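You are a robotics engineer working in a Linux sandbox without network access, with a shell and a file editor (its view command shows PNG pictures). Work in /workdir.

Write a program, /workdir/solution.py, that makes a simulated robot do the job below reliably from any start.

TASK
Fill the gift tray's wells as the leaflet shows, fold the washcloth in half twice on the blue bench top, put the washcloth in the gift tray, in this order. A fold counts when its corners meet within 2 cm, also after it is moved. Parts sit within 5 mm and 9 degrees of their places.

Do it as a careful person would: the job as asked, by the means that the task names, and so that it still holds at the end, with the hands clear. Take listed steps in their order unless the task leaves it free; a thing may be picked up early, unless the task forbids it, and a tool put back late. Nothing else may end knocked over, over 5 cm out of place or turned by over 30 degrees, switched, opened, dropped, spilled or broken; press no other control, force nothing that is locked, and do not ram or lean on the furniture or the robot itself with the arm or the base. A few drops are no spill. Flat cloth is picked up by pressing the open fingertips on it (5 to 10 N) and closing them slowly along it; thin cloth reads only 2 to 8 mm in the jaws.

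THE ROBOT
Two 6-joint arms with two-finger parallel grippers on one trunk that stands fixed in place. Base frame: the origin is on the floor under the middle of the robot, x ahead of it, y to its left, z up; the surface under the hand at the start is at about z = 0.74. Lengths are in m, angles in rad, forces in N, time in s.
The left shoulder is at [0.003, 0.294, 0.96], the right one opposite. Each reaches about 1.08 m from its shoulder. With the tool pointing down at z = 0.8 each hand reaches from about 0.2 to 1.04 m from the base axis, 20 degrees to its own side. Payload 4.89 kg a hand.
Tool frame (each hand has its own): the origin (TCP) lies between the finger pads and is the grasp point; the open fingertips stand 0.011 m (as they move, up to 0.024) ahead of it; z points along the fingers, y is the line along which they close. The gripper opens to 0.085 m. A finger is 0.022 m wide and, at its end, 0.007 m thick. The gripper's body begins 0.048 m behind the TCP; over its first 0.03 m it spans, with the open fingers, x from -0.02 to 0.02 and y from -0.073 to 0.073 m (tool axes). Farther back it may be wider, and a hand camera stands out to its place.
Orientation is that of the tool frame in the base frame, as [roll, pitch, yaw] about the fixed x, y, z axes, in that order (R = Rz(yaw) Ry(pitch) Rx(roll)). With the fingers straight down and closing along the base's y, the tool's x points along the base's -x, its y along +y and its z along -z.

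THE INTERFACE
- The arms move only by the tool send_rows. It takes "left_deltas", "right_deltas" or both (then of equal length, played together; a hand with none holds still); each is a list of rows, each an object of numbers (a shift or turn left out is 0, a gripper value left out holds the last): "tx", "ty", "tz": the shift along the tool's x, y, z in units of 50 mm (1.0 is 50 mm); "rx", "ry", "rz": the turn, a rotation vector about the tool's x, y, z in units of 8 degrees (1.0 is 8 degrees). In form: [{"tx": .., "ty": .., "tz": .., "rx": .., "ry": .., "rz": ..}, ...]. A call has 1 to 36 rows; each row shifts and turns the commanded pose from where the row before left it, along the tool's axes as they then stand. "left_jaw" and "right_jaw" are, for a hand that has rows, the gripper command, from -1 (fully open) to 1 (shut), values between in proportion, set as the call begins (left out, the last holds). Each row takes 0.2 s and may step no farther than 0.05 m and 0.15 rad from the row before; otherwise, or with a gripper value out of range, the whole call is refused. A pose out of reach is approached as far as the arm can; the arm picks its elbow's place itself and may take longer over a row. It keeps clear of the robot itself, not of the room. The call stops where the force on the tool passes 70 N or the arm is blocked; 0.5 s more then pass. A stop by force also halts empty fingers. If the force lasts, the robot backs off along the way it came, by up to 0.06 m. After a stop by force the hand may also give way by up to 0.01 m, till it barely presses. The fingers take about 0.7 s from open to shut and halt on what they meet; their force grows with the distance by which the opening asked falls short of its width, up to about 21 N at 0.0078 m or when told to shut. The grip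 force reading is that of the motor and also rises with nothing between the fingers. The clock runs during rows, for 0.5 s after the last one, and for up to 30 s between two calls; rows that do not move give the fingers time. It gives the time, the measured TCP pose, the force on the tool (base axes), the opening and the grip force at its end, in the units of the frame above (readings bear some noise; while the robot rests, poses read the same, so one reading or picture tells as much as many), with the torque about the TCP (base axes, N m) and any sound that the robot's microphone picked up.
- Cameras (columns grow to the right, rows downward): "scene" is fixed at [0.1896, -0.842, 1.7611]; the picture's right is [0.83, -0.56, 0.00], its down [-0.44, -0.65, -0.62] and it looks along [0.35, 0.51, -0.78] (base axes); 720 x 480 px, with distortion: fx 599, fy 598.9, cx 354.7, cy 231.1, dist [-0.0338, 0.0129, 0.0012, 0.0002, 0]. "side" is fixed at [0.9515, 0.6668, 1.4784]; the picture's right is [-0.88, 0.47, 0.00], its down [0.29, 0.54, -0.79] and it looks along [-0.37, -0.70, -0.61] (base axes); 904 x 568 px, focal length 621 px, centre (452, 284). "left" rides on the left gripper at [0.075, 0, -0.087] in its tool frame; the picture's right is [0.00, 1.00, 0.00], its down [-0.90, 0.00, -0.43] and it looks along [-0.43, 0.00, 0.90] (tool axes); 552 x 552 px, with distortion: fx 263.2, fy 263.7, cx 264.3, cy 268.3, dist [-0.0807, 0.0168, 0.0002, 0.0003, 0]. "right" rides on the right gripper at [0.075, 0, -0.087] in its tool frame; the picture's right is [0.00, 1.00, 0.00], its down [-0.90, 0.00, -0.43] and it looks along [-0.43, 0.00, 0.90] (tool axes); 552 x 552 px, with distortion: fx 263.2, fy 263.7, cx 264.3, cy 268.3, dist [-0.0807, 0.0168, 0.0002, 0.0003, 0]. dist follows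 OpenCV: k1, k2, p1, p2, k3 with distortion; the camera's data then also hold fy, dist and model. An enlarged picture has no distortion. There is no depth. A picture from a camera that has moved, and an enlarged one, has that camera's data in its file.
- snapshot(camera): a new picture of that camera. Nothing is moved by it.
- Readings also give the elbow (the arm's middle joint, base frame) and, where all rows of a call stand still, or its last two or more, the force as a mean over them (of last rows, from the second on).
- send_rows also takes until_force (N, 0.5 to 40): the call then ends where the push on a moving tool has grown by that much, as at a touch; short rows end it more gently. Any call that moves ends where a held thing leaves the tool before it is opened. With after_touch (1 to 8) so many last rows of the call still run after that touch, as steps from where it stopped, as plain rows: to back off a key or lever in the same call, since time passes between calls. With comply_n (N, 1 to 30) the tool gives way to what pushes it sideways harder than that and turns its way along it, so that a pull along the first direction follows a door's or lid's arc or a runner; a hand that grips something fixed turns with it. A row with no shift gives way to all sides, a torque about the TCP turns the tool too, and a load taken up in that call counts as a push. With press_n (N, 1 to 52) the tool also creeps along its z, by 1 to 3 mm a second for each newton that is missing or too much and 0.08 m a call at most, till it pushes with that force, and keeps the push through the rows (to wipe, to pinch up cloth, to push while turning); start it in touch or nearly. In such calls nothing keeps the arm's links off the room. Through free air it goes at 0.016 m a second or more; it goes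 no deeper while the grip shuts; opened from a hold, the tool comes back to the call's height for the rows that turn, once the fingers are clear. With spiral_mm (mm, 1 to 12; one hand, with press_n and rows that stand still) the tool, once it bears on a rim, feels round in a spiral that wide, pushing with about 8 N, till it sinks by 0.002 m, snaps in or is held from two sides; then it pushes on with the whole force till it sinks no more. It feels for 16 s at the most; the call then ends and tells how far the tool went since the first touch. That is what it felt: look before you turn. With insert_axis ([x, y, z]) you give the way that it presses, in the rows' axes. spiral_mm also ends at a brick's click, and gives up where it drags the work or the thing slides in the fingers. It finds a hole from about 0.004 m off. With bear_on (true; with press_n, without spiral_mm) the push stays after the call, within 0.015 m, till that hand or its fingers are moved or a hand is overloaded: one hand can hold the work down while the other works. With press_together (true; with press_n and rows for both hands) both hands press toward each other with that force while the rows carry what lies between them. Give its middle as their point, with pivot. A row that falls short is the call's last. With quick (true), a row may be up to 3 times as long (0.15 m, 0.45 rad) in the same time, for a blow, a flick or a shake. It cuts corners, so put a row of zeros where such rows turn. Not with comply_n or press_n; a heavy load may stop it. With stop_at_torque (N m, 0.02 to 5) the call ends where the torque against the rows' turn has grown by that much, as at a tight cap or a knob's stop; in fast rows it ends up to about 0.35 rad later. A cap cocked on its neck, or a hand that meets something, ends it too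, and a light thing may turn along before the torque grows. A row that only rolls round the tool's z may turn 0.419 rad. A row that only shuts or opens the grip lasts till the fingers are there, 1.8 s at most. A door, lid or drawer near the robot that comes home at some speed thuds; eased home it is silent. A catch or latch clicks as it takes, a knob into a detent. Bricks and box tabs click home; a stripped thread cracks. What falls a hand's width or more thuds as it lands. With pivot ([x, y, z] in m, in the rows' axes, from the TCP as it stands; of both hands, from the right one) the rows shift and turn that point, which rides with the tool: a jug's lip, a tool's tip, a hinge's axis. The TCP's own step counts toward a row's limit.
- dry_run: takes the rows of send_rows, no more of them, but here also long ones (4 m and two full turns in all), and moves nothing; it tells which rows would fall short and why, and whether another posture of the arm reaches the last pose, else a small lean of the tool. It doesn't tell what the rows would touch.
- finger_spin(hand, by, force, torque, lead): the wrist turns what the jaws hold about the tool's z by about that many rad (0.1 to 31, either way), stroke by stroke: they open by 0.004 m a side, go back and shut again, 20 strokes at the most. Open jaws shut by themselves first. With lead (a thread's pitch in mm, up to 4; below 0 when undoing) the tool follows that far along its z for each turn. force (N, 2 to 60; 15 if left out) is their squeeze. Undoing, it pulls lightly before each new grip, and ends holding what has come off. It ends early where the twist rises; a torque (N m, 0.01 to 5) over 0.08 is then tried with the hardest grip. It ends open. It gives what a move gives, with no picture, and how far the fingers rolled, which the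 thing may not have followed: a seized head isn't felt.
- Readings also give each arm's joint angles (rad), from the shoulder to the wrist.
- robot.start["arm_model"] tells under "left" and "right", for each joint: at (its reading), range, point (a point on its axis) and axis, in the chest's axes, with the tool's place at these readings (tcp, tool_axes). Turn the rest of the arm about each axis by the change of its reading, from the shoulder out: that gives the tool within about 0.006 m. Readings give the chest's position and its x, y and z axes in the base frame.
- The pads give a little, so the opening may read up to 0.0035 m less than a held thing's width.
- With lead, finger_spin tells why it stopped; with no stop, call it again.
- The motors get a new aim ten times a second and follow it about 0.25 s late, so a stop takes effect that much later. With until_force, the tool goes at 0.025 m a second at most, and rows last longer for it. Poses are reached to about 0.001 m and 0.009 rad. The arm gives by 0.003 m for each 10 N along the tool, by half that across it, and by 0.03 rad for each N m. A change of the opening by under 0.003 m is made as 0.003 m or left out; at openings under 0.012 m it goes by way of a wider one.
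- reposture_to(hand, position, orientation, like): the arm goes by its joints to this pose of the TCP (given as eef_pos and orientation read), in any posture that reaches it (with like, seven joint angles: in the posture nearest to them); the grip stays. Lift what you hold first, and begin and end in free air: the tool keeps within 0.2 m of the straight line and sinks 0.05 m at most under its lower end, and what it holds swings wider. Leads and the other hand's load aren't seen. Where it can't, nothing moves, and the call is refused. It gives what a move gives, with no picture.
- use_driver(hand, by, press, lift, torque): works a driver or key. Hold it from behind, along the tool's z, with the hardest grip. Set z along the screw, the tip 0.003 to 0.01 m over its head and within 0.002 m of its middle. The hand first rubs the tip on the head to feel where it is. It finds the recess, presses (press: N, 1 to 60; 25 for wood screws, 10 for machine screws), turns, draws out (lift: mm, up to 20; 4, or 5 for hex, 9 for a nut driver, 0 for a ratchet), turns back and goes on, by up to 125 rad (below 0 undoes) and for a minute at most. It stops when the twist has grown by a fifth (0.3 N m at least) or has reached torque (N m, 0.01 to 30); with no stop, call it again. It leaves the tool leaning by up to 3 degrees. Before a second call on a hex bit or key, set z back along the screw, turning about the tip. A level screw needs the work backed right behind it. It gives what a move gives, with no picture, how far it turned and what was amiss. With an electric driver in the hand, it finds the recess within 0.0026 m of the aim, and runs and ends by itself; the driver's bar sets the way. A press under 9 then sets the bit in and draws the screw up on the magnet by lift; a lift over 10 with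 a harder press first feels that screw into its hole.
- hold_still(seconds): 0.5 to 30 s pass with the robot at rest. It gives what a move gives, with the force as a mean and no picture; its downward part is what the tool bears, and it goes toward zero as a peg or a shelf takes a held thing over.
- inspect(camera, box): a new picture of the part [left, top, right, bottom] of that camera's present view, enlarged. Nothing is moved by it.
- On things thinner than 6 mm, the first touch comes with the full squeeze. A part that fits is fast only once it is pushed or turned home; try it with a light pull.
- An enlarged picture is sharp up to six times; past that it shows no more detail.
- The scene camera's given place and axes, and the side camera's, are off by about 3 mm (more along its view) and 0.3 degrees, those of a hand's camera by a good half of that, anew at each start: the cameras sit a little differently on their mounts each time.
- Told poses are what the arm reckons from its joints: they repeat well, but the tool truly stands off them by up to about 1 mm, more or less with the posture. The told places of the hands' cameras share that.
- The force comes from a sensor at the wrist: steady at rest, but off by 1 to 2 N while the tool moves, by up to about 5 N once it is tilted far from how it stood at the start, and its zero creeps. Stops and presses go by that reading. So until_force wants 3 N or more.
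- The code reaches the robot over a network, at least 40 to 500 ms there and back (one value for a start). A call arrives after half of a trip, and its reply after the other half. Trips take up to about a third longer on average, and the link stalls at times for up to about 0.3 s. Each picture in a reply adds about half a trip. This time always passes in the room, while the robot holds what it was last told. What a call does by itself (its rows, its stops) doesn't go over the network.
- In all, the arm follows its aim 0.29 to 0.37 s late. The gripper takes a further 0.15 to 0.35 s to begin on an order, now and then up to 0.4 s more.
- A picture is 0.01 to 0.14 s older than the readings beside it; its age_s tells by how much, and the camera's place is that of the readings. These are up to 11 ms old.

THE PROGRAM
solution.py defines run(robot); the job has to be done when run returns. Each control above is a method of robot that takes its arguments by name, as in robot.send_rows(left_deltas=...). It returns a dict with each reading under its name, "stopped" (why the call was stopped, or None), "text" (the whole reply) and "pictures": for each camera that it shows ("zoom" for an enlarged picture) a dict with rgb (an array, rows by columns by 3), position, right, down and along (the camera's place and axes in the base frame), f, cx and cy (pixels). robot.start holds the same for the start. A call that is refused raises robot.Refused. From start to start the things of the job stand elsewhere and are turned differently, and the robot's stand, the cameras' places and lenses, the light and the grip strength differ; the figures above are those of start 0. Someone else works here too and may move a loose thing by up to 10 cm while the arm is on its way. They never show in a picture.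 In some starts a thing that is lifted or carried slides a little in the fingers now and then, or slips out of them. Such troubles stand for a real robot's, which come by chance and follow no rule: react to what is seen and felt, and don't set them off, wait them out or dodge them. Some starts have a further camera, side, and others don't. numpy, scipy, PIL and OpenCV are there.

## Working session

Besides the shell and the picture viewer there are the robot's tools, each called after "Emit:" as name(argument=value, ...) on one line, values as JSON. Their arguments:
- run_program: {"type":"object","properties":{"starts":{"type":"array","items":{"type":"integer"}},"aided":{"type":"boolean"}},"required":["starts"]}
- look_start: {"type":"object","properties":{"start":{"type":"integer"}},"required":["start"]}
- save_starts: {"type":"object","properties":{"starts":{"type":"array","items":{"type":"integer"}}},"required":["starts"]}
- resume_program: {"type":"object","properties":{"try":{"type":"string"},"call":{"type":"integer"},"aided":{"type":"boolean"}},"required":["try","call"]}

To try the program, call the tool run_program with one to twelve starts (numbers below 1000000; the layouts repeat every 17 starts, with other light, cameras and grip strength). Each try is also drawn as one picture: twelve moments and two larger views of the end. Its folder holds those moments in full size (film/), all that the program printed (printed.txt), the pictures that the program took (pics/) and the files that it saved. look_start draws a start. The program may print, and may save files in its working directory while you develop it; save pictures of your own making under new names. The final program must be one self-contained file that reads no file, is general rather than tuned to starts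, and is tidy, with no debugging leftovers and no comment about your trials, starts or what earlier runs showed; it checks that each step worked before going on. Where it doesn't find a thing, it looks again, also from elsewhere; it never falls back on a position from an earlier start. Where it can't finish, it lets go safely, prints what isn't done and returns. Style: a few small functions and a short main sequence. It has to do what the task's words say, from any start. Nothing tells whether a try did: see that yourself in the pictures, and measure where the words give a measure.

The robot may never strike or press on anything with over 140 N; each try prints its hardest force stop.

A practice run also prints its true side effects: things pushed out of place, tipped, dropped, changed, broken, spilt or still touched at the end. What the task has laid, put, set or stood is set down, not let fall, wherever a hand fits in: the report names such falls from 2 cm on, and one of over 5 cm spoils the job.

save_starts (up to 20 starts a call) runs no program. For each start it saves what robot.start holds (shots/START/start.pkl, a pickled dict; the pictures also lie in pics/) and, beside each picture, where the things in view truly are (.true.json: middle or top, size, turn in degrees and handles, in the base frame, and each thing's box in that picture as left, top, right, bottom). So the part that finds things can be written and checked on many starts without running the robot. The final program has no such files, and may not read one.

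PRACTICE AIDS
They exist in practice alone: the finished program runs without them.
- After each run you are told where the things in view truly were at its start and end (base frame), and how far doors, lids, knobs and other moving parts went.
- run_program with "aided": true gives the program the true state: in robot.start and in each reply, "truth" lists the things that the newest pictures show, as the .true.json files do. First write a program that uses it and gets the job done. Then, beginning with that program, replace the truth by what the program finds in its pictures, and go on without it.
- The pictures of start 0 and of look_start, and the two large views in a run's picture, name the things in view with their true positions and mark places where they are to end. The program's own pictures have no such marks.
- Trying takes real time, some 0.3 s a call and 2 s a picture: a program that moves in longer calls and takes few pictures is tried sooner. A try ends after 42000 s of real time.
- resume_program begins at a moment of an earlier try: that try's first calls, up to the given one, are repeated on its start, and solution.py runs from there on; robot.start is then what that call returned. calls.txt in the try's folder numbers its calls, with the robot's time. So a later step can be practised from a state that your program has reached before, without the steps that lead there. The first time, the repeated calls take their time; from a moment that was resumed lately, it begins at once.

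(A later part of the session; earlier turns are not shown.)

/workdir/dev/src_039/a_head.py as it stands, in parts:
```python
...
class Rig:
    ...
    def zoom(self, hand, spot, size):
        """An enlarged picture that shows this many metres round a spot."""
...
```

```bash
cd /workdir && sed -n 420,780p solution.py
```

```text
        return None
    end = np.mgrid[-0.08:0.08:17j, 0.05:0.14:10j].T
    ends = [Tray(values[:2], values[2] + turn) for turn in (0, np.pi)]
    return max(ends, key=lambda tray: view.sample(view.mask("wood"), tray.at(-end, FLOOR)).mean())


def rim_pixels(view, tray, well, reach):
    """Where the picture turns brighter fastest on the way out of this well."""
    radii = well[2] + np.arange(-reach, reach, 0.0002)
    points = tray.at(well[:2] + radii[:, None, None] * FAN.T, INSERT)
    profile = cv2.GaussianBlur(view.sample(view.rgb[..., 1], points), (1, 0), 0, sigmaY=2.5)
    return view.pixels(points[np.gradient(profile, axis=0).argmax(0), np.arange(32)])


def rim_errors(view, tray, well, pixels):
    return np.linalg.norm(view.hit(pixels, INSERT) - tray.at(well[:2]), axis=1) - well[2]


def fit_wells(views, tray, wells, mount=None):
    """Refine the tray's place by the rims of its wells; with mount, that of the camera as well."""
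    start = np.array([*tray.xy, tray.yaw, *([] if mount is None else mount)])
    spread = np.array([0.01, 0.01, 0.02] + [0.002] * 3 + [0.004] * 3)[:len(start)]
    values = start
    for reach in (0.011, 0.005, 0.002):
        rims = [(view, well, rim_pixels(view, tray, well, reach)) for view in views for well in wells]

        def errors(values):
            for view in views if mount is not None else []:
                view.remount(values[3:])
            found = [rim_errors(view, Tray(values[:2], values[2]), well, pixels) for view, well, pixels in rims]
            return np.concatenate([*found, 0.0005 * (values - start) / spread])

        fit = least_squares(errors, values, loss="soft_l1", f_scale=reach / 8, x_scale=spread)
        values = fit.x
        tray = Tray(values[:2], values[2])
    return tray, values[3:], np.median(abs(fit.fun))


def read_top_view(view):
    """The well of each colour, from the two rows of dots in the leaflet's view from above."""
    dots = [[blob.mean(0) @ [1, -1j] for blob in view.blobs(view.mask(colour), most=8)] for colour in KINDS]
    if not all(dots):
        return None
    sixes = np.array(np.meshgrid(*dots)).reshape(6, -1).T.reshape(-1, 2, 3)
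    rows = sixes.mean(2, keepdims=True)
    columns = (sixes - rows) / (rows[:, :1] - rows[:, 1:] + 1e-9) * 1j
    errors = abs(np.sort(columns) - [-1, 0, 1]).max((1, 2))
    if errors.min() > 0.15:
        return None
    numbers = np.round(columns[errors.argmin()].real).astype(int) + [[1], [4]]
    return {colour: WELLS[number] for colour, number in zip(KINDS, numbers.ravel())}


# ---------------------------------------------------------------- the washcloth

@dataclass
class Cloth:
    """The outline; u runs away from the robot and v to its left."""
    xy: np.ndarray
    yaw: float
    half: np.ndarray

    def at(self, u, v):
        return self.xy + turned((u, v), self.yaw)

    def outside(self, xy):
        """How far points lie beyond the outline."""
        return (abs(turned(xy - self.xy, -self.yaw)) - self.half).max(-1)


def find_cloth(view, z=BENCH + 0.004):
    patches = cv2.findContours(view.mask("cloth"), cv2.RETR_EXTERNAL, cv2.CHAIN_APPROX_NONE)[0]
    if not patches:
        return None
    outline = view.hit(max(patches, key=cv2.contourArea)[:, 0], z)
    middle, _, degrees = cv2.minAreaRect(outline.astype(np.float32))
    yaw = wrap(np.radians(degrees), np.pi / 2)
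    fit = least_squares(lambda v: Cloth(v[:2], v[2], v[3:]).outside(outline),
                        [*middle, yaw, *np.ptp(turned(outline, -yaw), axis=0) / 2], loss="soft_l1", f_scale=0.002)
    if min(fit.x[3:]) < 0.04 or np.mean(abs(fit.fun)) > 0.006:
        return None
    return Cloth(fit.x[:2], fit.x[2], fit.x[3:])


# ---------------------------------------------------------------- looking round

LOOKOUTS = [{"left": pose((x, 0.27 + y), 1.2, 0, (0.2, 0)), "right": pose((x, -0.38 + y), 1.2, 0, (0.2, 0))}
            for x, y in ((0.6, 0), (0.5, 0.15), (0.66, -0.15))]
CELL = 0.005
GRID = np.mgrid[0.35:1.1:CELL, -0.6:0.6:CELL].T


@dataclass
class Scene:
    tray: Tray
    cloth: Cloth
    front: float                # how near the bench's edge comes
    leaflet: np.ndarray         # points on it
    parts: dict

    def levels(self, xy):
        if self.tray.outside(xy) < 0.01:
            return [BENCH, FLOOR, INSERT]
        return [BENCH + 0.006 * (self.cloth.outside(xy) < 0)]

    def obstacles(self, but=None):
        parts = [part.points() for part in self.parts.values() if part.colour != but]
        return np.vstack([self.tray.points(), self.leaflet, *parts])


def on_grid(views, colour):
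    """For each view, at which points of the grid this colour shows."""
    ground = np.dstack([GRID, np.full(GRID.shape[:2], BENCH)])
    return np.array([view.sample(view.mask(colour), ground) > 0.5 for view in views])


def leaflet_points(views, tray):
    """The leaflet is the pale patch at the back that both hands see; it leans away from its foot."""
    pale = on_grid(views, "tray").all(0) & (GRID[..., 0] > 0.7) & (tray.outside(GRID) > 0.03)
    pale = cv2.morphologyEx(pale.astype(np.uint8), cv2.MORPH_OPEN, np.ones((9, 9)))
    heights = BENCH + 1.4 * CELL * pale.cumsum(1)
    return np.dstack([GRID, heights])[::3, ::2][pale[::3, ::2] > 0]


def survey(rig, seated):
    """Look over the bench, from further places while something is missing; strikes from seated what isn't."""
    views = []
    for places in LOOKOUTS:
        rig.move({hand: [at] for hand, at in places.items()}, gap=OPEN)
        views += [rig.look(hand) for hand in SIDE]
        tray, cloth = (next(filter(None, map(find, views[::-1])), None) for find in (find_tray, find_cloth))
        if not (tray and cloth):
            continue
        front = GRID[0, on_grid(views, "bench").any(0).sum(0) > 40, 0].min()
        scene = Scene(tray, cloth, front, leaflet_points(views[:2], tray), {})
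        for colour in KINDS:
            part = colour in seated and tray.seated(colour, seated[colour])
            if not (part and any(shows(view, part) for view in views)):
                seated.pop(colour, None)
                part = find_part(views, colour, scene.levels)
            if part:
                scene.parts[colour] = part
        if len(scene.parts) == len(KINDS):
            break
    if not (tray and cloth):
        raise Trouble("can't find the " + ("washcloth" if tray else "tray"))
    return scene


def read_leaflet(rig):
    for x, y in ((0.72, -0.12), (0.72, 0.08), (0.66, -0.3), (0.6, -0.1)):
        rig.approach("right", pose((x, y), 1.1, 0, (0.6, 0)))
        for ahead in (0.2, 0.08):
            wells = read_top_view(rig.zoom("right", np.array([x + ahead, y + 0.03, 0.83]), 0.32))
            if wells:
                return wells
    raise Trouble("can't read the leaflet")


def calibrate(rig):
    """Learn how the right camera sits on its mount, from the wells as seen from three sides."""
    for _ in range(3):
        tray, views = survey(rig, {}).tray, []
        middle = tray.at(np.mean(WELLS, 0)[:2])
        for swing in (-np.pi / 2, 0, np.pi / 2):
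            yaw = outward("right", middle) + swing
            rig.approach("right", pose(middle + 0.03 * toward(yaw), CARRY, yaw))
            views.append(rig.look("right"))
        _, mount, misfit = fit_wells(views, tray, WELLS, np.zeros(6))
        if misfit < 0.0005:
            rig.mount["right"] = mount
            return
    raise Trouble("can't make out the tray's wells")


# ---------------------------------------------------------------- planning a carry

HOVER, CARRY = 0.88, 0.915      # heights at which the hand clears the bottles, empty and laden
SLACK = 0.016                   # by which the fingers open wider than a part
TURNS = np.radians(np.arange(0, 360, 10))


def clearance(at, gap, obstacles):
    """How near the gripper comes to these points: its fingers, their links, its body, its camera."""
    x, y, z = ((obstacles - at[:3]) @ axes(at)).T
    boxes = [(-0.011, 0.011, gap / 2 + 0.012, TIP), (-0.018, 0.018, gap / 2 + 0.03, -0.024),
             (-0.02, 0.02, 0.073, -0.048), (-0.055, 0.095, 0.05, -0.075)]
    return min(np.linalg.norm(np.maximum([np.maximum(back - x, x - front), abs(y) - side, z - end], 0), axis=0).min()
               for back, front, side, end in boxes)


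def merit(hand, at, gap, obstacles):
    """Below zero for a pose that can't be taken; best with room all round, upright and facing outward."""
    turn, lean = twist(hand, at), np.hypot(*at[4:])
    if spare_reach(hand, at) < 0 or turn > WRIST_RANGE - 0.15 or lean > 1:
        return -np.inf
    room = min(clearance(at, gap, obstacles), 0.014) - 0.002
    return room * (1 - 0.1 * turn) / (1 + 3 * lean)


def grasps(part):
    along, across = toward(part.yaw), toward(part.yaw + np.pi / 2)
    if part.pitch == UPRIGHT:
        return [pose(part.xy, part.z + part.kind.grip_height, yaw, tilt * toward(yaw))
                for yaw, tilt in product(TURNS, (0, 0.15, 0.3, 0.5))]
    if part.pitch == INVERTED:
        return [tip_pose(part.xy - 0.006 * along, part.z + part.kind.height / 2, part.yaw + np.pi, -0.75 * along)]
    ways = [(-0.9, 0, 0), (-0.75, 0, 0), *product((-0.4, 0, 0.4), (-0.25, 0, 0.25), (0, np.pi))]
    return [tip_pose(part.xy + 0.012 * roll * across, part.z + 0.004 + 0.011 * abs(tilt) + 0.03 * abs(roll),
                     part.yaw + turn, tilt * along + roll * across) for tilt, roll, turn in ways]


def carried(at, part, goal):
    """Where the hand that holds the part at this pose has to be for the part to be at its goal."""
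    (middle, turn), (new_middle, new_turn) = part.frame(), goal.frame()
    motion = new_turn @ turn.T
    return pose_with(new_middle + motion @ (at[:3] - middle), motion @ axes(at))


def plan_carry(hands, part, goals, scene):
    """The hand, grasp and goal that leave the most room at both ends, if there are any."""
    obstacles, gap = scene.obstacles(part.colour), part.kind.width + SLACK
    takes = [(merit(hand, at, gap, obstacles), hand, at) for hand in hands for at in grasps(part)]
    takes = sorted((take for take in takes if take[0] > 0), key=lambda take: -take[0])[:800 // len(goals)]
    plans = [(first, merit(hand, carried(at, part, goal), gap - SLACK / 2, obstacles), (hand, at, goal))
             for (first, hand, at), goal in product(takes, goals)]
    return max((plan for plan in plans if plan[1] > 0), key=lambda plan: plan[0] * plan[1], default=[None])[-1]


def free_spots(part, scene):
    """Places on the bare bench that both hands reach, away from its edge and from other things; the best first."""
    obstacles = scene.obstacles(part.colour)[:, :2]

    def ease(xy):
        reach = min(spare_reach(hand, pose(xy, HOVER, 0)) for hand in SIDE)
        room = min(np.linalg.norm(obstacles - xy, axis=1).min(), scene.tray.outside(xy))
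        return min(2 * (scene.cloth.outside(xy) - 0.028), room - 0.045, 3 * reach, (xy[0] - scene.front - 0.03) / 3)

    spots = []
    for xy in sorted(GRID[::2, ::2].reshape(-1, 2), key=ease, reverse=True):
        if len(spots) == 8 or spots and ease(xy) < 0:
            return spots
        if all(np.linalg.norm(xy - spot) > 0.04 for spot in spots):
            spots.append(xy)


def plan_relay(part, scene):
    """To stand the part on a free spot or, failing that, to lay it down so that it can be stood up."""
    def stand_up(part, spot):
        return plan_carry(SIDE, part, [Part(part.colour, spot, BENCH, yaw) for yaw in TURNS[::2]], scene)

    def lay_down(goal):
        return stand_up(goal, goal.xy) and plan_carry(SIDE, part, [goal], scene)

    spots = free_spots(part, scene)
    lying = [Part(part.colour, spot, BENCH, yaw, LYING) for spot in spots for yaw in TURNS[::3] if part.pitch]
    return next(filter(None, chain((stand_up(part, spot) for spot in spots), map(lay_down, lying))), None)


# ---------------------------------------------------------------- filling the wells

def look_closely(rig, hand, part, levels, yaw):
    rig.approach(hand, pose(part.xy - 0.03 * toward(yaw), HOVER + part.z - BENCH, yaw))
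    view = rig.zoom(hand, part.frame()[0], 0.13)
    part = find_part([view], part.colour, levels)
    return lid_checked(view, part) if part and part.kind is JAR else part, view


def find_label(rig, part, levels, label=None):
    """The part anew, if it is there, with the way its label faces; and whether that is sure."""
    ahead = outward("right", part.xy)
    for _ in range(4):
        yaws = [ahead] if label is None else [label + np.pi - 1.1, label + np.pi + 1.1]
        part, view = look_closely(rig, "right", part, levels, min(yaws, key=lambda yaw: abs(wrap(yaw - ahead))))
        if not part or part.pitch != UPRIGHT:
            return part, False
        label, sure = read_label(view, part)
        if sure:
            break
    return replace(part, yaw=label), sure


def holds(rig, hand, part):
    return abs(rig.gap(hand) - part.kind.width + 0.001) < 0.004


def grasp(rig, hand, part, at):
    above = raised(at, HOVER + part.z - BENCH)
    rig.approach(hand, above, gap=part.kind.width + SLACK)
    rig.go(hand, above)
    if not rig.go(hand, at, until_force=6):
        rig.grip([hand], 0, still=3)
    if not holds(rig, hand, part):
        rig.grip([hand], part.kind.width + SLACK)
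    return holds(rig, hand, part)


def take(rig, hand, part, at):
    grasp(rig, hand, part, at)
    rig.rise([hand], CARRY)
    return holds(rig, hand, part)


def lower(rig, hand, part, at, slowly_from):
    """Come down on a pose till the load touches; tells whether it is still held."""
    for path in ([leaned_to_reach(hand, raised(at, CARRY))], [raised(at, HOVER)]):
        rig.go(hand, *path, step=0.03)
    if holds(rig, hand, part) and not rig.go(hand, raised(at, at[2] + slowly_from), step=0.02, until_force=6):
        rig.go(hand, raised(at, at[2] - 0.025), step=0.002, until_force=4)
    return holds(rig, hand, part)


def stand(rig, hand, part, at):
    rig.approach(hand, raised(at, CARRY), step=0.03)
    if holds(rig, hand, part) and lower(rig, hand, part, at, 0.008):
        rig.grip([hand], part.kind.width + SLACK / 2)
    rig.rise([hand], CARRY)


def roll_clear(rig, hand, part, scene):
    """Roll a lying part away from what it lies against, under the shut fingertips."""
    obstacles = scene.obstacles(part.colour)
    away = max((part.yaw - np.pi / 2, part.yaw + np.pi / 2),
               key=lambda way: np.linalg.norm(obstacles[:, :2] - part.xy - 0.01 * toward(way), axis=1).min())
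    at = max((tip_pose(part.xy, part.z + part.kind.width + 0.003, yaw) for yaw in (away, away + np.pi)),
             key=lambda at: merit(hand, at, 0, obstacles))
    if part.pitch != LYING or merit(hand, at, 0, obstacles) < 0:
        raise Trouble(f"can't get at the {part.colour} part")
    rig.approach(hand, raised(at, HOVER), gap=0)
    if not rig.go(hand, at, until_force=6):
        rig.grip([hand], None, still=4, press_n=4)
        rig.go(hand, pose(at[:2] + 0.028 * toward(away), rig.pose(hand)[2], at[3]), step=0.003, press_n=4)
    rig.rise([hand], CARRY)


def relay(rig, part, scene):
    """Bring a part to where the right hand can take it standing."""
    hand = "left" if part.xy[1] > 0 else "right"
    part, _ = look_closely(rig, hand, part, scene.levels, outward(hand, part.xy))
    plan = part and plan_relay(part, scene)
    if plan:
        hand, at, goal = plan
        if take(rig, hand, part, at):
            stand(rig, hand, part, carried(at, part, goal))
    elif part:
        roll_clear(rig, hand, part, scene)


def aim_at_well(rig, tray, well, yaw):
    """Bring the camera right over a well and measure where the tray is."""
    rig.approach("right", pose(tray.at(well[:2]) + 0.06 * toward(yaw), CARRY, yaw), step=0.03)
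    tray, _, misfit = fit_wells([rig.zoom("right", tray.at(well[:2], INSERT), 0.08)], tray, [well])
    return tray if misfit < 0.0005 else None


def seat(rig, part, at):
    """Lower the held part into its well, feeling for the hole if it meets the rim."""
    def home():
        return holds(rig, "right", part) and rig.pose("right")[2] - at[2] < 0.012

    if lower(rig, "right", part, at, INSERT - FLOOR + 0.006) and not home():
```

```bash
cd /workdir && sed -n 780,1100p solution.py
```

```text
    if lower(rig, "right", part, at, INSERT - FLOOR + 0.006) and not home():
        rig.grip(["right"], None, still=3, press_n=10, spiral_mm=5, insert_axis=list(-axes(at)[2]))
    done = home()
    if done:
        rig.grip(["right"], part.kind.width + SLACK / 2)
    rig.rise(["right"], CARRY)
    return done


def straighten(rig, goal, scene):
    """Check the seated part, and turn it in its well if its label is a little off; tells whether it sits right."""
    for _ in range(3):
        rig.grip(["right"], OPEN)
        part, sure = find_label(rig, goal, lambda xy: [FLOOR], goal.yaw)
        if not part or part.pitch != UPRIGHT or np.linalg.norm(part.xy - goal.xy) > 0.008:
            return False
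        error = wrap(goal.yaw - part.yaw)
        if not sure or abs(error) < 0.08:
            return True
        plan = abs(error) < 0.6 and plan_carry(["right"], part, [replace(part, yaw=goal.yaw)], scene)
        if not plan:
            return False
        _, at, straight = plan
        if grasp(rig, "right", part, at):
            rig.go("right", carried(at, part, straight), until_force=8)
            rig.grip(["right"], part.kind.width + SLACK / 2)
        rig.rise(["right"], CARRY)
    return False


def insert(rig, part, well, scene):
    """Take a standing part with the right hand and seat it; tells whether it went home."""
    part, sure = find_label(rig, part, scene.levels)
    plan = sure and plan_carry(["right"], part, [scene.tray.seated(part.colour, well)], scene)
    if part and not plan:
        relay(rig, part, scene)
    if not plan or not take(rig, "right", part, plan[1]):
        return False
    _, at, goal = plan
    tray = aim_at_well(rig, scene.tray, well, carried(at, part, goal)[3])
    if tray and holds(rig, "right", part):
        goal = tray.seated(part.colour, well)
        if seat(rig, part, carried(at, part, goal)):
            return straighten(rig, goal, scene)
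    if holds(rig, "right", part):
        stand(rig, "right", part, at)
    return False


def fill_wells(rig, wells, seated):
    """Seat one part after the other, with a new look round each time; gives the scene at the end."""
    for _ in range(40):
        scene = survey(rig, seated)
        colour = next((colour for colour in wells if colour not in seated), None)
        if not colour:
            return scene
        part = scene.parts.get(colour)
        if not part:
            raise Trouble(f"can't find the {colour} part")
        if part.pitch != UPRIGHT or part.z != BENCH or spare_reach("right", pose(part.xy, BENCH, 0)) < 0:
            relay(rig, part, scene)
        elif insert(rig, part, wells[colour], scene):
            seated[colour] = wells[colour]
    raise Trouble(f"the {colour} part doesn't go into its well")


# ---------------------------------------------------------------- handling cloth

# Half the depth and width of the outline: flat, folded once, folded twice.
FLAT, ONCE, TWICE = (0.137, 0.136), (0.067, 0.14), (0.07, 0.07)
RIDGE = 0.018                   # the opening of fingers that hold four layers


def measure_cloth(rig, near):
    """The cloth's outline as seen from right above, looked for at this place first."""
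    for _ in range(4):
        rig.approach("right", leaned_to_reach("right", pose(near + [0.02, 0], 1.08, 0), 0.34))
        cloth = find_cloth(rig.look("right"))
        if cloth and np.linalg.norm(cloth.xy - near) < 0.03:
            return cloth
        near = (cloth or survey(rig, {}).cloth).xy
    raise Trouble("can't make out the washcloth")


def measures(cloth, half):
    return abs(cloth.half - half).max() < 0.008


def lies_as_measured(view, cloth):
    """Whether the picture shows the cloth within its outline, and the bench beyond it."""
    def beyond(colour, z):
        return cloth.outside(view.hit(np.argwhere(view.mask(colour))[::7, ::-1], z))

    cloth_beyond = np.min([beyond("cloth", BENCH + z) for z in (0, 0.015, 0.03)], 0)
    wrong = (abs(cloth_beyond - 0.025) < 0.02).sum() + (beyond("bench", BENCH) < -0.008).sum()
    return wrong < 0.03 * len(cloth_beyond)


def touch_down(rig, cloth, places, gap, force):
    """Press the open fingertips on the cloth, unless it has been moved meanwhile."""
    above = {hand: leaned_to_reach(hand, raised(at, CARRY)) for hand, at in places.items()}
    rig.move({hand: [at] for hand, at in {**PARK, **above}.items()}, gap=gap)
    rig.move({hand: [raised(at, 0.83), at] for hand, at in places.items()}, step=0.03)
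    if not lies_as_measured(rig.look("right"), cloth):
        rig.rise(places, CARRY)
        return False
    rig.grip(places, gap, still=5, press_n=force)
    return True


def stroke(rig, hands, start, end, force, drift):
    """Change the opening step by step while pressing; with a drift of one half, one finger stays put."""
    places = {hand: rig.pose(hand) for hand in hands}
    for gap in np.linspace(start, end, int(abs(start - end) / 0.013) + 2)[1:]:
        shift = drift * (start - max(gap, RIDGE))
        rig.move({hand: [pose(at[:2] + turned((0, shift), at[3]), rig.pose(hand)[2], at[3], at[4:])]
                  for hand, at in places.items()}, gap=gap, still=1 if gap else 2, press_n=force)


def pinch(rig, cloth, places, gap, force, least, drift=0):
    """Gather the cloth between the fingers; tells whether each hand holds at least this much."""
    if not touch_down(rig, cloth, places, gap, force):
        return False
    stroke(rig, places, gap, 0, force, drift)
    if all(rig.gap(hand) > least for hand in places):
        return True
    stroke(rig, places, RIDGE, gap, force, drift)
    rig.rise(places, CARRY)
    return False


# ---------------------------------------------------------------- folding

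def swing_over(rig, ends, height, gap):
    """Carry a pinched edge over in an arc, with the fingers turning toward the crease, and lay it down."""
    def arc(*stages):
        return {hand: [tip_pose(at[:2] + share * (ends[hand] - at[:2]), BENCH + z, at[3],
                                lean * toward(angle_of(at[:2] - ends[hand]))) for share, z, lean in stages]
                for hand, at in starts.items()}

    starts = {hand: rig.pose(hand) for hand in ends}
    rig.move(arc((0.05, 0.033, 0), (0.25, 0.82 * height, 0.1), (0.52, height, 0.3), (0.79, 0.73 * height, 0.5)), 0.02)
    rig.move(arc((1, 0.026, 0.6)), 0.015)
    rig.grip(ends, gap)
    rig.move(arc((1.27, 0.055, 0.6), (1.27, 0.15, 0.3)), 0.03)


def grips_across(cloth, u, v):
    """A pose for each hand, on its own side, with the fingers closing along u and the camera outside."""
    return {hand: pose(cloth.at(u, side * v), 0.772, cloth.yaw - side * np.pi / 2) for hand, side in SIDE.items()}


def far_edge_grips(cloth):
    """The outer fingers stand just beyond the edge, so that they push it into the pinch."""
    return grips_across(cloth, cloth.half[0] - 0.013, cloth.half[1] - 0.03)


def room_to_fold(cloth, obstacles, front):
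    """The least that is to spare at this place: of reach, of bench, and round the hands in both folds."""
    grips, left = far_edge_grips(cloth), toward(cloth.yaw + np.pi / 2)
    swung = tip_pose(cloth.at(-0.075, -0.15), BENCH + 0.04, cloth.yaw, 0.6 * left)
    return min(*(spare_reach(hand, at) for hand, at in grips.items()),
               *(cloth.at(-0.14, v)[0] - front + 0.01 for v in (-0.14, 0.14)),
               *(clearance(at, 0.05, obstacles) - 0.015 for at in (*grips.values(), swung)))


def slide(rig, cloth, scene):
    """Slide the flat cloth, squared, to the nearest place with room to fold it."""
    obstacles, front = scene.obstacles(), scene.front
    goal = max((Cloth(xy, 0, cloth.half) for xy in np.mgrid[0.55:0.8:0.01, -0.1:0.2:0.01].reshape(2, -1).T),
               key=lambda goal: min(room_to_fold(goal, obstacles, front), 0.015)
               - 0.01 * np.linalg.norm(goal.xy - cloth.xy))
    if touch_down(rig, cloth, grips_across(cloth, -0.07, 0.1), 0.03, 5):
        ends = grips_across(goal, -0.07, 0.1)
        rig.move({hand: [raised(at, rig.pose(hand)[2])] for hand, at in ends.items()}, 0.006, press_n=5)
        rig.rise(SIDE, CARRY)
    return goal.xy


def fold_toward_robot(rig, cloth):
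    """The upper half lands a little to the right, as it will be the inner one in the second fold."""
    depth, width = cloth.half
    if pinch(rig, cloth, far_edge_grips(cloth), 0.037, 7, 0.002):
        ends = {hand: cloth.at(0.042 - depth, side * (width - 0.03) - 0.007) for hand, side in SIDE.items()}
        swing_over(rig, ends, 0.088, 0.03)
    return cloth.at(-0.06, 0)


def fold_to_the_right(rig, cloth):
    depth, width = cloth.half
    if pinch(rig, cloth, {"right": pose(cloth.at(0.05 - depth, width - 0.028), 0.776, cloth.yaw)}, 0.05, 10, 0.005):
        swing_over(rig, {"right": cloth.at(0.047 - depth, 0.06 - width)}, 0.067, 0.05)
    return cloth.at(0, -0.06)


def fold_twice(rig, scene):
    """Take the step that the outline calls for, till it is that of the twice folded cloth."""
    near = scene.cloth.xy
    for _ in range(10):
        cloth = measure_cloth(rig, near)
        if measures(cloth, TWICE):
            return cloth
        if measures(cloth, ONCE):
            near = fold_to_the_right(rig, cloth)
        elif not measures(cloth, FLAT):
            raise Trouble("the washcloth lies crooked")
        elif room_to_fold(cloth, scene.obstacles(), scene.front) > 0:
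            near = fold_toward_robot(rig, cloth)
        else:
            near = slide(rig, cloth, scene)
    raise Trouble("the washcloth doesn't fold")


# ---------------------------------------------------------------- putting it in the tray

def lowest_layer(rig, cloth):
    """How far the lowest layer ends short of the open edge of the outline, as seen aslant."""
    edge, left = cloth.at(-0.02, -cloth.half[1]), toward(cloth.yaw + np.pi / 2)
    rig.approach("right", pose(edge - 0.15 * left, HOVER, cloth.yaw + np.pi / 2, 0.6 * left))
    view = rig.zoom("right", np.array([*edge, BENCH]), 0.06)
    back = (view.hit(np.argwhere(view.mask("cloth"))[:, ::-1], BENCH) - edge) @ left
    back = back[back > -0.005]
    return np.clip(np.percentile(back, 0.5), 0, 0.02) if len(back) else 0.005


def square_up(rig, cloth):
    """Push back layers that overhang the lowest one; gives the outline anew, and the overhang that is left."""
    def beside(inward, z):
        return tip_pose(cloth.at(-0.022, inward - 0.012 - cloth.half[1]), BENCH + z, cloth.yaw - np.pi / 2)

    overhang = lowest_layer(rig, cloth)
    for _ in range(2):
        if overhang < 0.009:
            break
        rig.approach("right", beside(-0.007, 0.13), gap=0.07)
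        if not rig.go("right", beside(-0.007, 0.05), beside(-0.007, 0.003), step=0.02, until_force=6):
            rig.go("right", beside(overhang, 0.003), beside(-0.007, 0.003), step=0.002)
        rig.rise(["right"], CARRY)
        cloth = measure_cloth(rig, cloth.xy)
        overhang = lowest_layer(rig, cloth)
    return cloth, overhang


def laying_path(tray, grip):
    """Set the crease down first and the open edge last, across the compartment in the easier direction."""
    def path(yaw):
        end, back = tray.at(COMPARTMENT) + turned(grip + (0, 0.047), yaw), toward(yaw + np.pi / 2)
        return [tip_pose(end + behind * back, FLOOR + z, yaw, -lean * back) for behind, z, lean in (
            (0.046, 0.22, 0.25), (0.046, 0.065, 0.25), (0.025, 0.052, 0.5), (0.008, 0.055, 0.5),
            (0, 0.05, 0.5), (0, 0.03, 0.4), (0, 0.02, 0))]

    def ease(at):
        turn = twist("right", at)
        return min(spare_reach("right", at), WRIST_RANGE - 0.2 - turn, 0.01) - 0.003 * turn

    best = max((path(tray.yaw + turn) for turn in (-np.pi / 2, np.pi / 2)), key=lambda path: min(map(ease, path)))
    return [leaned_to_reach("right", at, TIP) for at in best]


def carry_to_tray(rig, cloth, tray):
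    """Pinch all four layers along their open edge, lay them in the tray and smooth the pinch out again."""
    cloth, overhang = square_up(rig, cloth)
    grip = (0.055, 0.0575 + overhang) - cloth.half
    if not pinch(rig, cloth, {"right": tip_pose(cloth.at(*grip), 0.76, cloth.yaw)}, OPEN, 10, 0.016, drift=0.5):
        return cloth.xy
    here = rig.pose("right")[:2]
    rig.go("right", *(pose(here + turned((0, v), cloth.yaw), z, cloth.yaw)
                      for v, z in ((0.008, 0.805), (0.025, 0.822), (0.03, 0.99))), step=0.025)
    path = laying_path(tray, grip)
    rig.go("right", path[0], step=0.035)
    if rig.gap("right") < 0.002:
        return cloth.xy
    rig.go("right", *path[1:5], step=0.015)
    rig.go("right", *path[5:], step=0.008)
    rig.grip(["right"], None, still=4, press_n=11)
    stroke(rig, ["right"], RIDGE, OPEN, 11, drift=0.65)
    rig.rise(["right"], CARRY)
    return tray.at(COMPARTMENT)


def put_in_tray(rig, cloth, seated):
    for _ in range(4):
        tray = survey(rig, seated).tray
        cloth = measure_cloth(rig, carry_to_tray(rig, cloth, tray))
        if not measures(cloth, TWICE):
            raise Trouble("the washcloth's folds have shifted")
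        if np.linalg.norm(cloth.xy - tray.at(COMPARTMENT)) < 0.035:
            return
        if tray.outside(cloth.xy) < 0.05:
            raise Trouble("the washcloth lies over the tray's rim")
    raise Trouble("can't pinch all layers of the washcloth")


# ---------------------------------------------------------------- the job

def stand_back(rig):
    """Set down whatever is still held, and take the hands away."""
    for hand in SIDE:
        if rig.reading[hand + "_grasp_force"] > 10 and rig.gap(hand) > 0.002:
            rig.go(hand, raised(rig.pose(hand), BENCH), step=0.005, until_force=4)
            rig.grip([hand], min(rig.gap(hand) + SLACK, OPEN))
    rig.rise(SIDE, 1.1)
    rig.move({hand: [at] for hand, at in PARK.items()})


def run(robot):
    rig, seated = Rig(robot), {}
    to_do = ["fill the wells", "fold the washcloth twice", "put it in the tray"]
    try:
        calibrate(rig)
        scene = fill_wells(rig, read_leaflet(rig), seated)
        to_do.pop(0)
        cloth = fold_twice(rig, scene)
        to_do.pop(0)
        put_in_tray(rig, cloth, seated)
    except (Trouble, ValueError, robot.Refused) as trouble:
        print(f"Stopped: {trouble}. Not done: {', '.join(to_do)}.")
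    stand_back(rig)
```

```bash
cd /workdir && head -40 runs/039_start3041/calls.txt | cut -c1-260; echo ...; for d in runs/039_*; do echo "== $d"; grep -i -E "left the|leaves|slip|thud|lost|no longer" $d/calls.txt | cut -c1-260; done
```

```text
1 1.9 s send_rows
2 2.1 s snapshot
3 2.3 s snapshot
4 6.7 s send_rows
5 6.8 s snapshot
6 10.1 s send_rows
7 10.2 s snapshot
8 13.4 s send_rows
9 13.6 s snapshot
10 17.7 s send_rows
11 17.8 s inspect
12 21.0 s send_rows
13 21.1 s snapshot
14 21.3 s snapshot
15 25.2 s send_rows
16 25.4 s inspect
17 29.0 s send_rows
18 30.2 s send_rows
19 34.3 s send_rows
20 36.1 s send_rows
21 37.8 s send_rows
22 39.3 s send_rows
23 40.3 s send_rows
24 41.4 s send_rows
25 45.2 s send_rows
26 47.2 s send_rows
27 48.4 s send_rows
28 49.9 s send_rows
29 52.1 s send_rows
30 52.2 s snapshot
31 52.4 s snapshot
32 56.9 s send_rows
33 57.0 s inspect
34 58.9 s send_rows
35 59.0 s inspect
36 60.5 s send_rows
37 61.5 s send_rows
38 65.7 s send_rows
39 67.4 s send_rows
40 69.0 s send_rows
...
== runs/039_start3033
== runs/039_start3034
== runs/039_start3035
== runs/039_start3036
== runs/039_start3037
== runs/039_start3038
== runs/039_start3039
== runs/039_start3040
== runs/039_start3041
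== runs/039_start3042
== runs/039_start3043
== runs/039_start3044
```

View /workdir/runs/039_start3041/film.png

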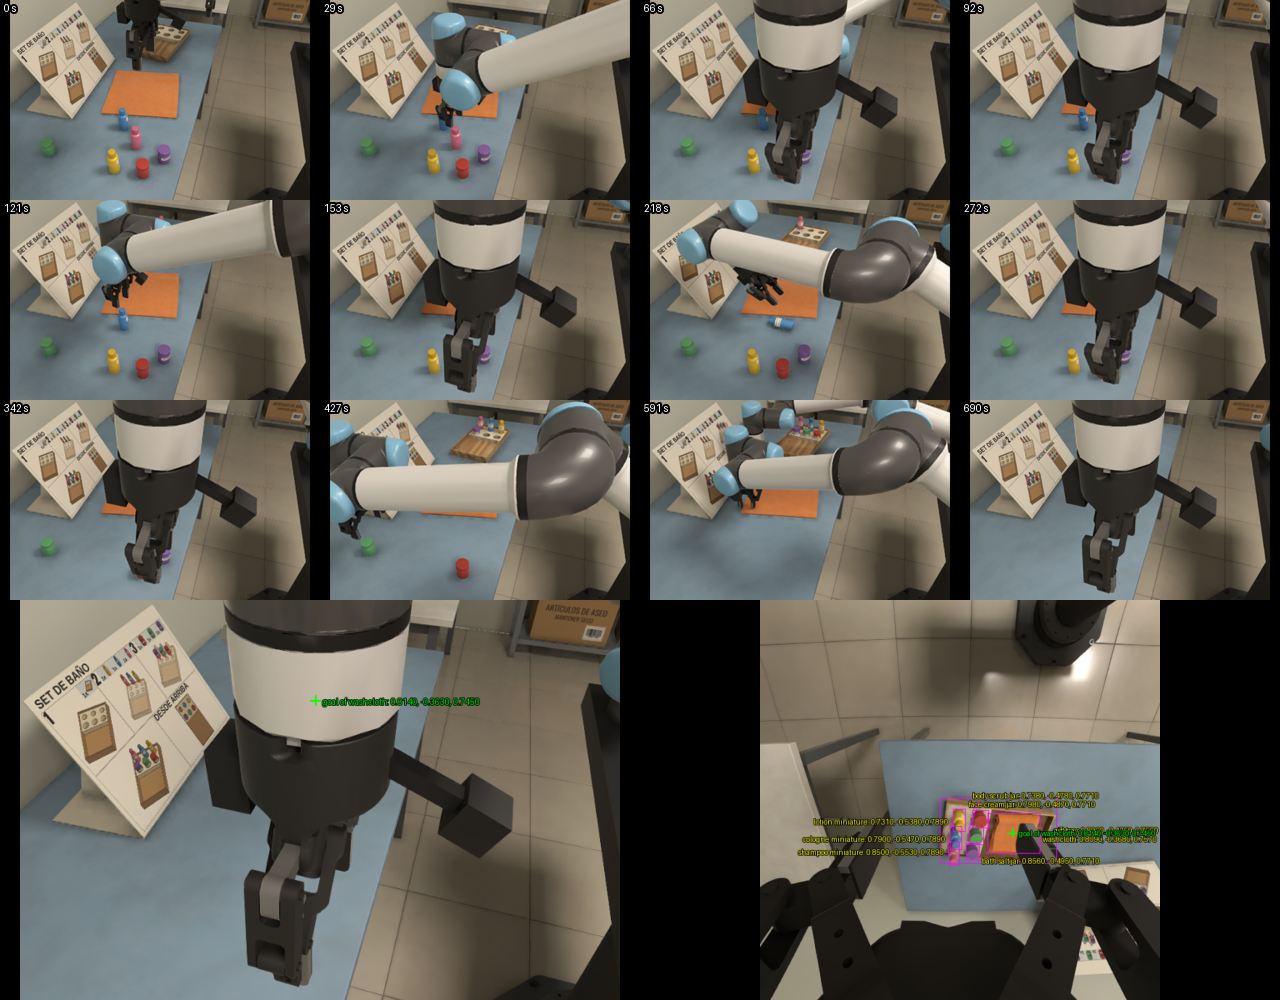

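```bash
cd /workdir && ls runs/039_start3041/pics | head -20; for d in runs/039_*; do echo $d $(ls $d/pics | grep -c 'zoom.*png') $(ls $d/pics | grep -c 'png'); done; cat dev/mont.py; cat runs/039_start3041/pics/$(ls runs/039_start3041/pics | grep 'zoom.*json' | sed -n 2p)
```

```text
000_left.json
000_left.png
000_right.json
000_right.png
000_scene.json
000_scene.png
000_side.json
000_side.png
002_left.json
002_left.png
003_right.json
003_right.png
006_right.json
006_right.png
008_right.json
008_right.png
011_right.json
011_right.png
013_zoom.json
013_zoom.png
runs/039_start3033 31 77
runs/039_start3034 28 64
runs/039_start3035 27 65
runs/039_start3036 30 74
runs/039_start3037 34 82
runs/039_start3038 28 68
runs/039_start3039 38 76
runs/039_start3040 32 74
runs/039_start3041 35 83
runs/039_start3042 29 75
runs/039_start3043 30 68
runs/039_start3044 27 63
import sys, cv2, numpy as np
def mont(files,out,cols=3,size=552):
    ims=[]
    for f in files:
        im=cv2.imread(f) if isinstance(f,str) else f
        k=size/max(im.shape[:2]); im=cv2.resize(im,None,fx=k,fy=k,interpolation=cv2.INTER_AREA if k<1 else cv2.INTER_CUBIC)
        if isinstance(f,str): cv2.putText(im,'/'.join(f.split('/')[-3::2])[-28:],(4,14),0,0.45,(0,255,255),1)
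        ims.append(im)
    H=max(i.shape[0] for i in ims); W=max(i.shape[1] for i in ims)
    ims=[cv2.copyMakeBorder(i,0,H-i.shape[0],0,W-i.shape[1],0) for i in ims]
    cols=min(cols,len(ims))
    while len(ims)%cols: ims.append(ims[0]*0)
    cv2.imwrite(out,np.vstack([np.hstack(ims[i:i+cols]) for i in range(0,len(ims),cols)]))
if __name__=='__main__':
    mont(sys.argv[4:],sys.argv[1],int(sys.argv[2]),int(sys.argv[3]))
{"position": [0.5892, 0.2749, 0.966], "right": [0.2649, 0.9642, 0.0037], "down": [0.8703, -0.2407, 0.4298], "along": [0.4153, -0.1106, -0.9029], "f": 866.9, "cx": 280.5, "cy": 214.1, "age_s": 0.023}
```

```bash
cd /workdir && cat > /tmp/zm.py <<'E'
import glob,cv2,numpy as np
runs=sorted(glob.glob('runs/039_*'))
for k in range(3):
    rows=[]
    for d in runs[4*k:4*k+4]:
        fs=sorted(glob.glob(d+'/pics/*zoom.png'))
        ims=[]
        for f in fs:
            im=cv2.resize(cv2.imread(f),(120,120),interpolation=cv2.INTER_AREA)
            cv2.putText(im,d[-4:]+':'+f.split('/')[-1][:3],(2,11),0,0.38,(0,255,255),1)
            ims.append(im)
        while len(ims)%13: ims.append(ims[0]*0)
        rows+= [np.hstack(ims[i:i+13]) for i in range(0,len(ims),13)]
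    cv2.imwrite(f'/tmp/zoom039_{k}.png',np.vstack(rows))
E
python3 /tmp/zm.py
```

```text
(no output)
```

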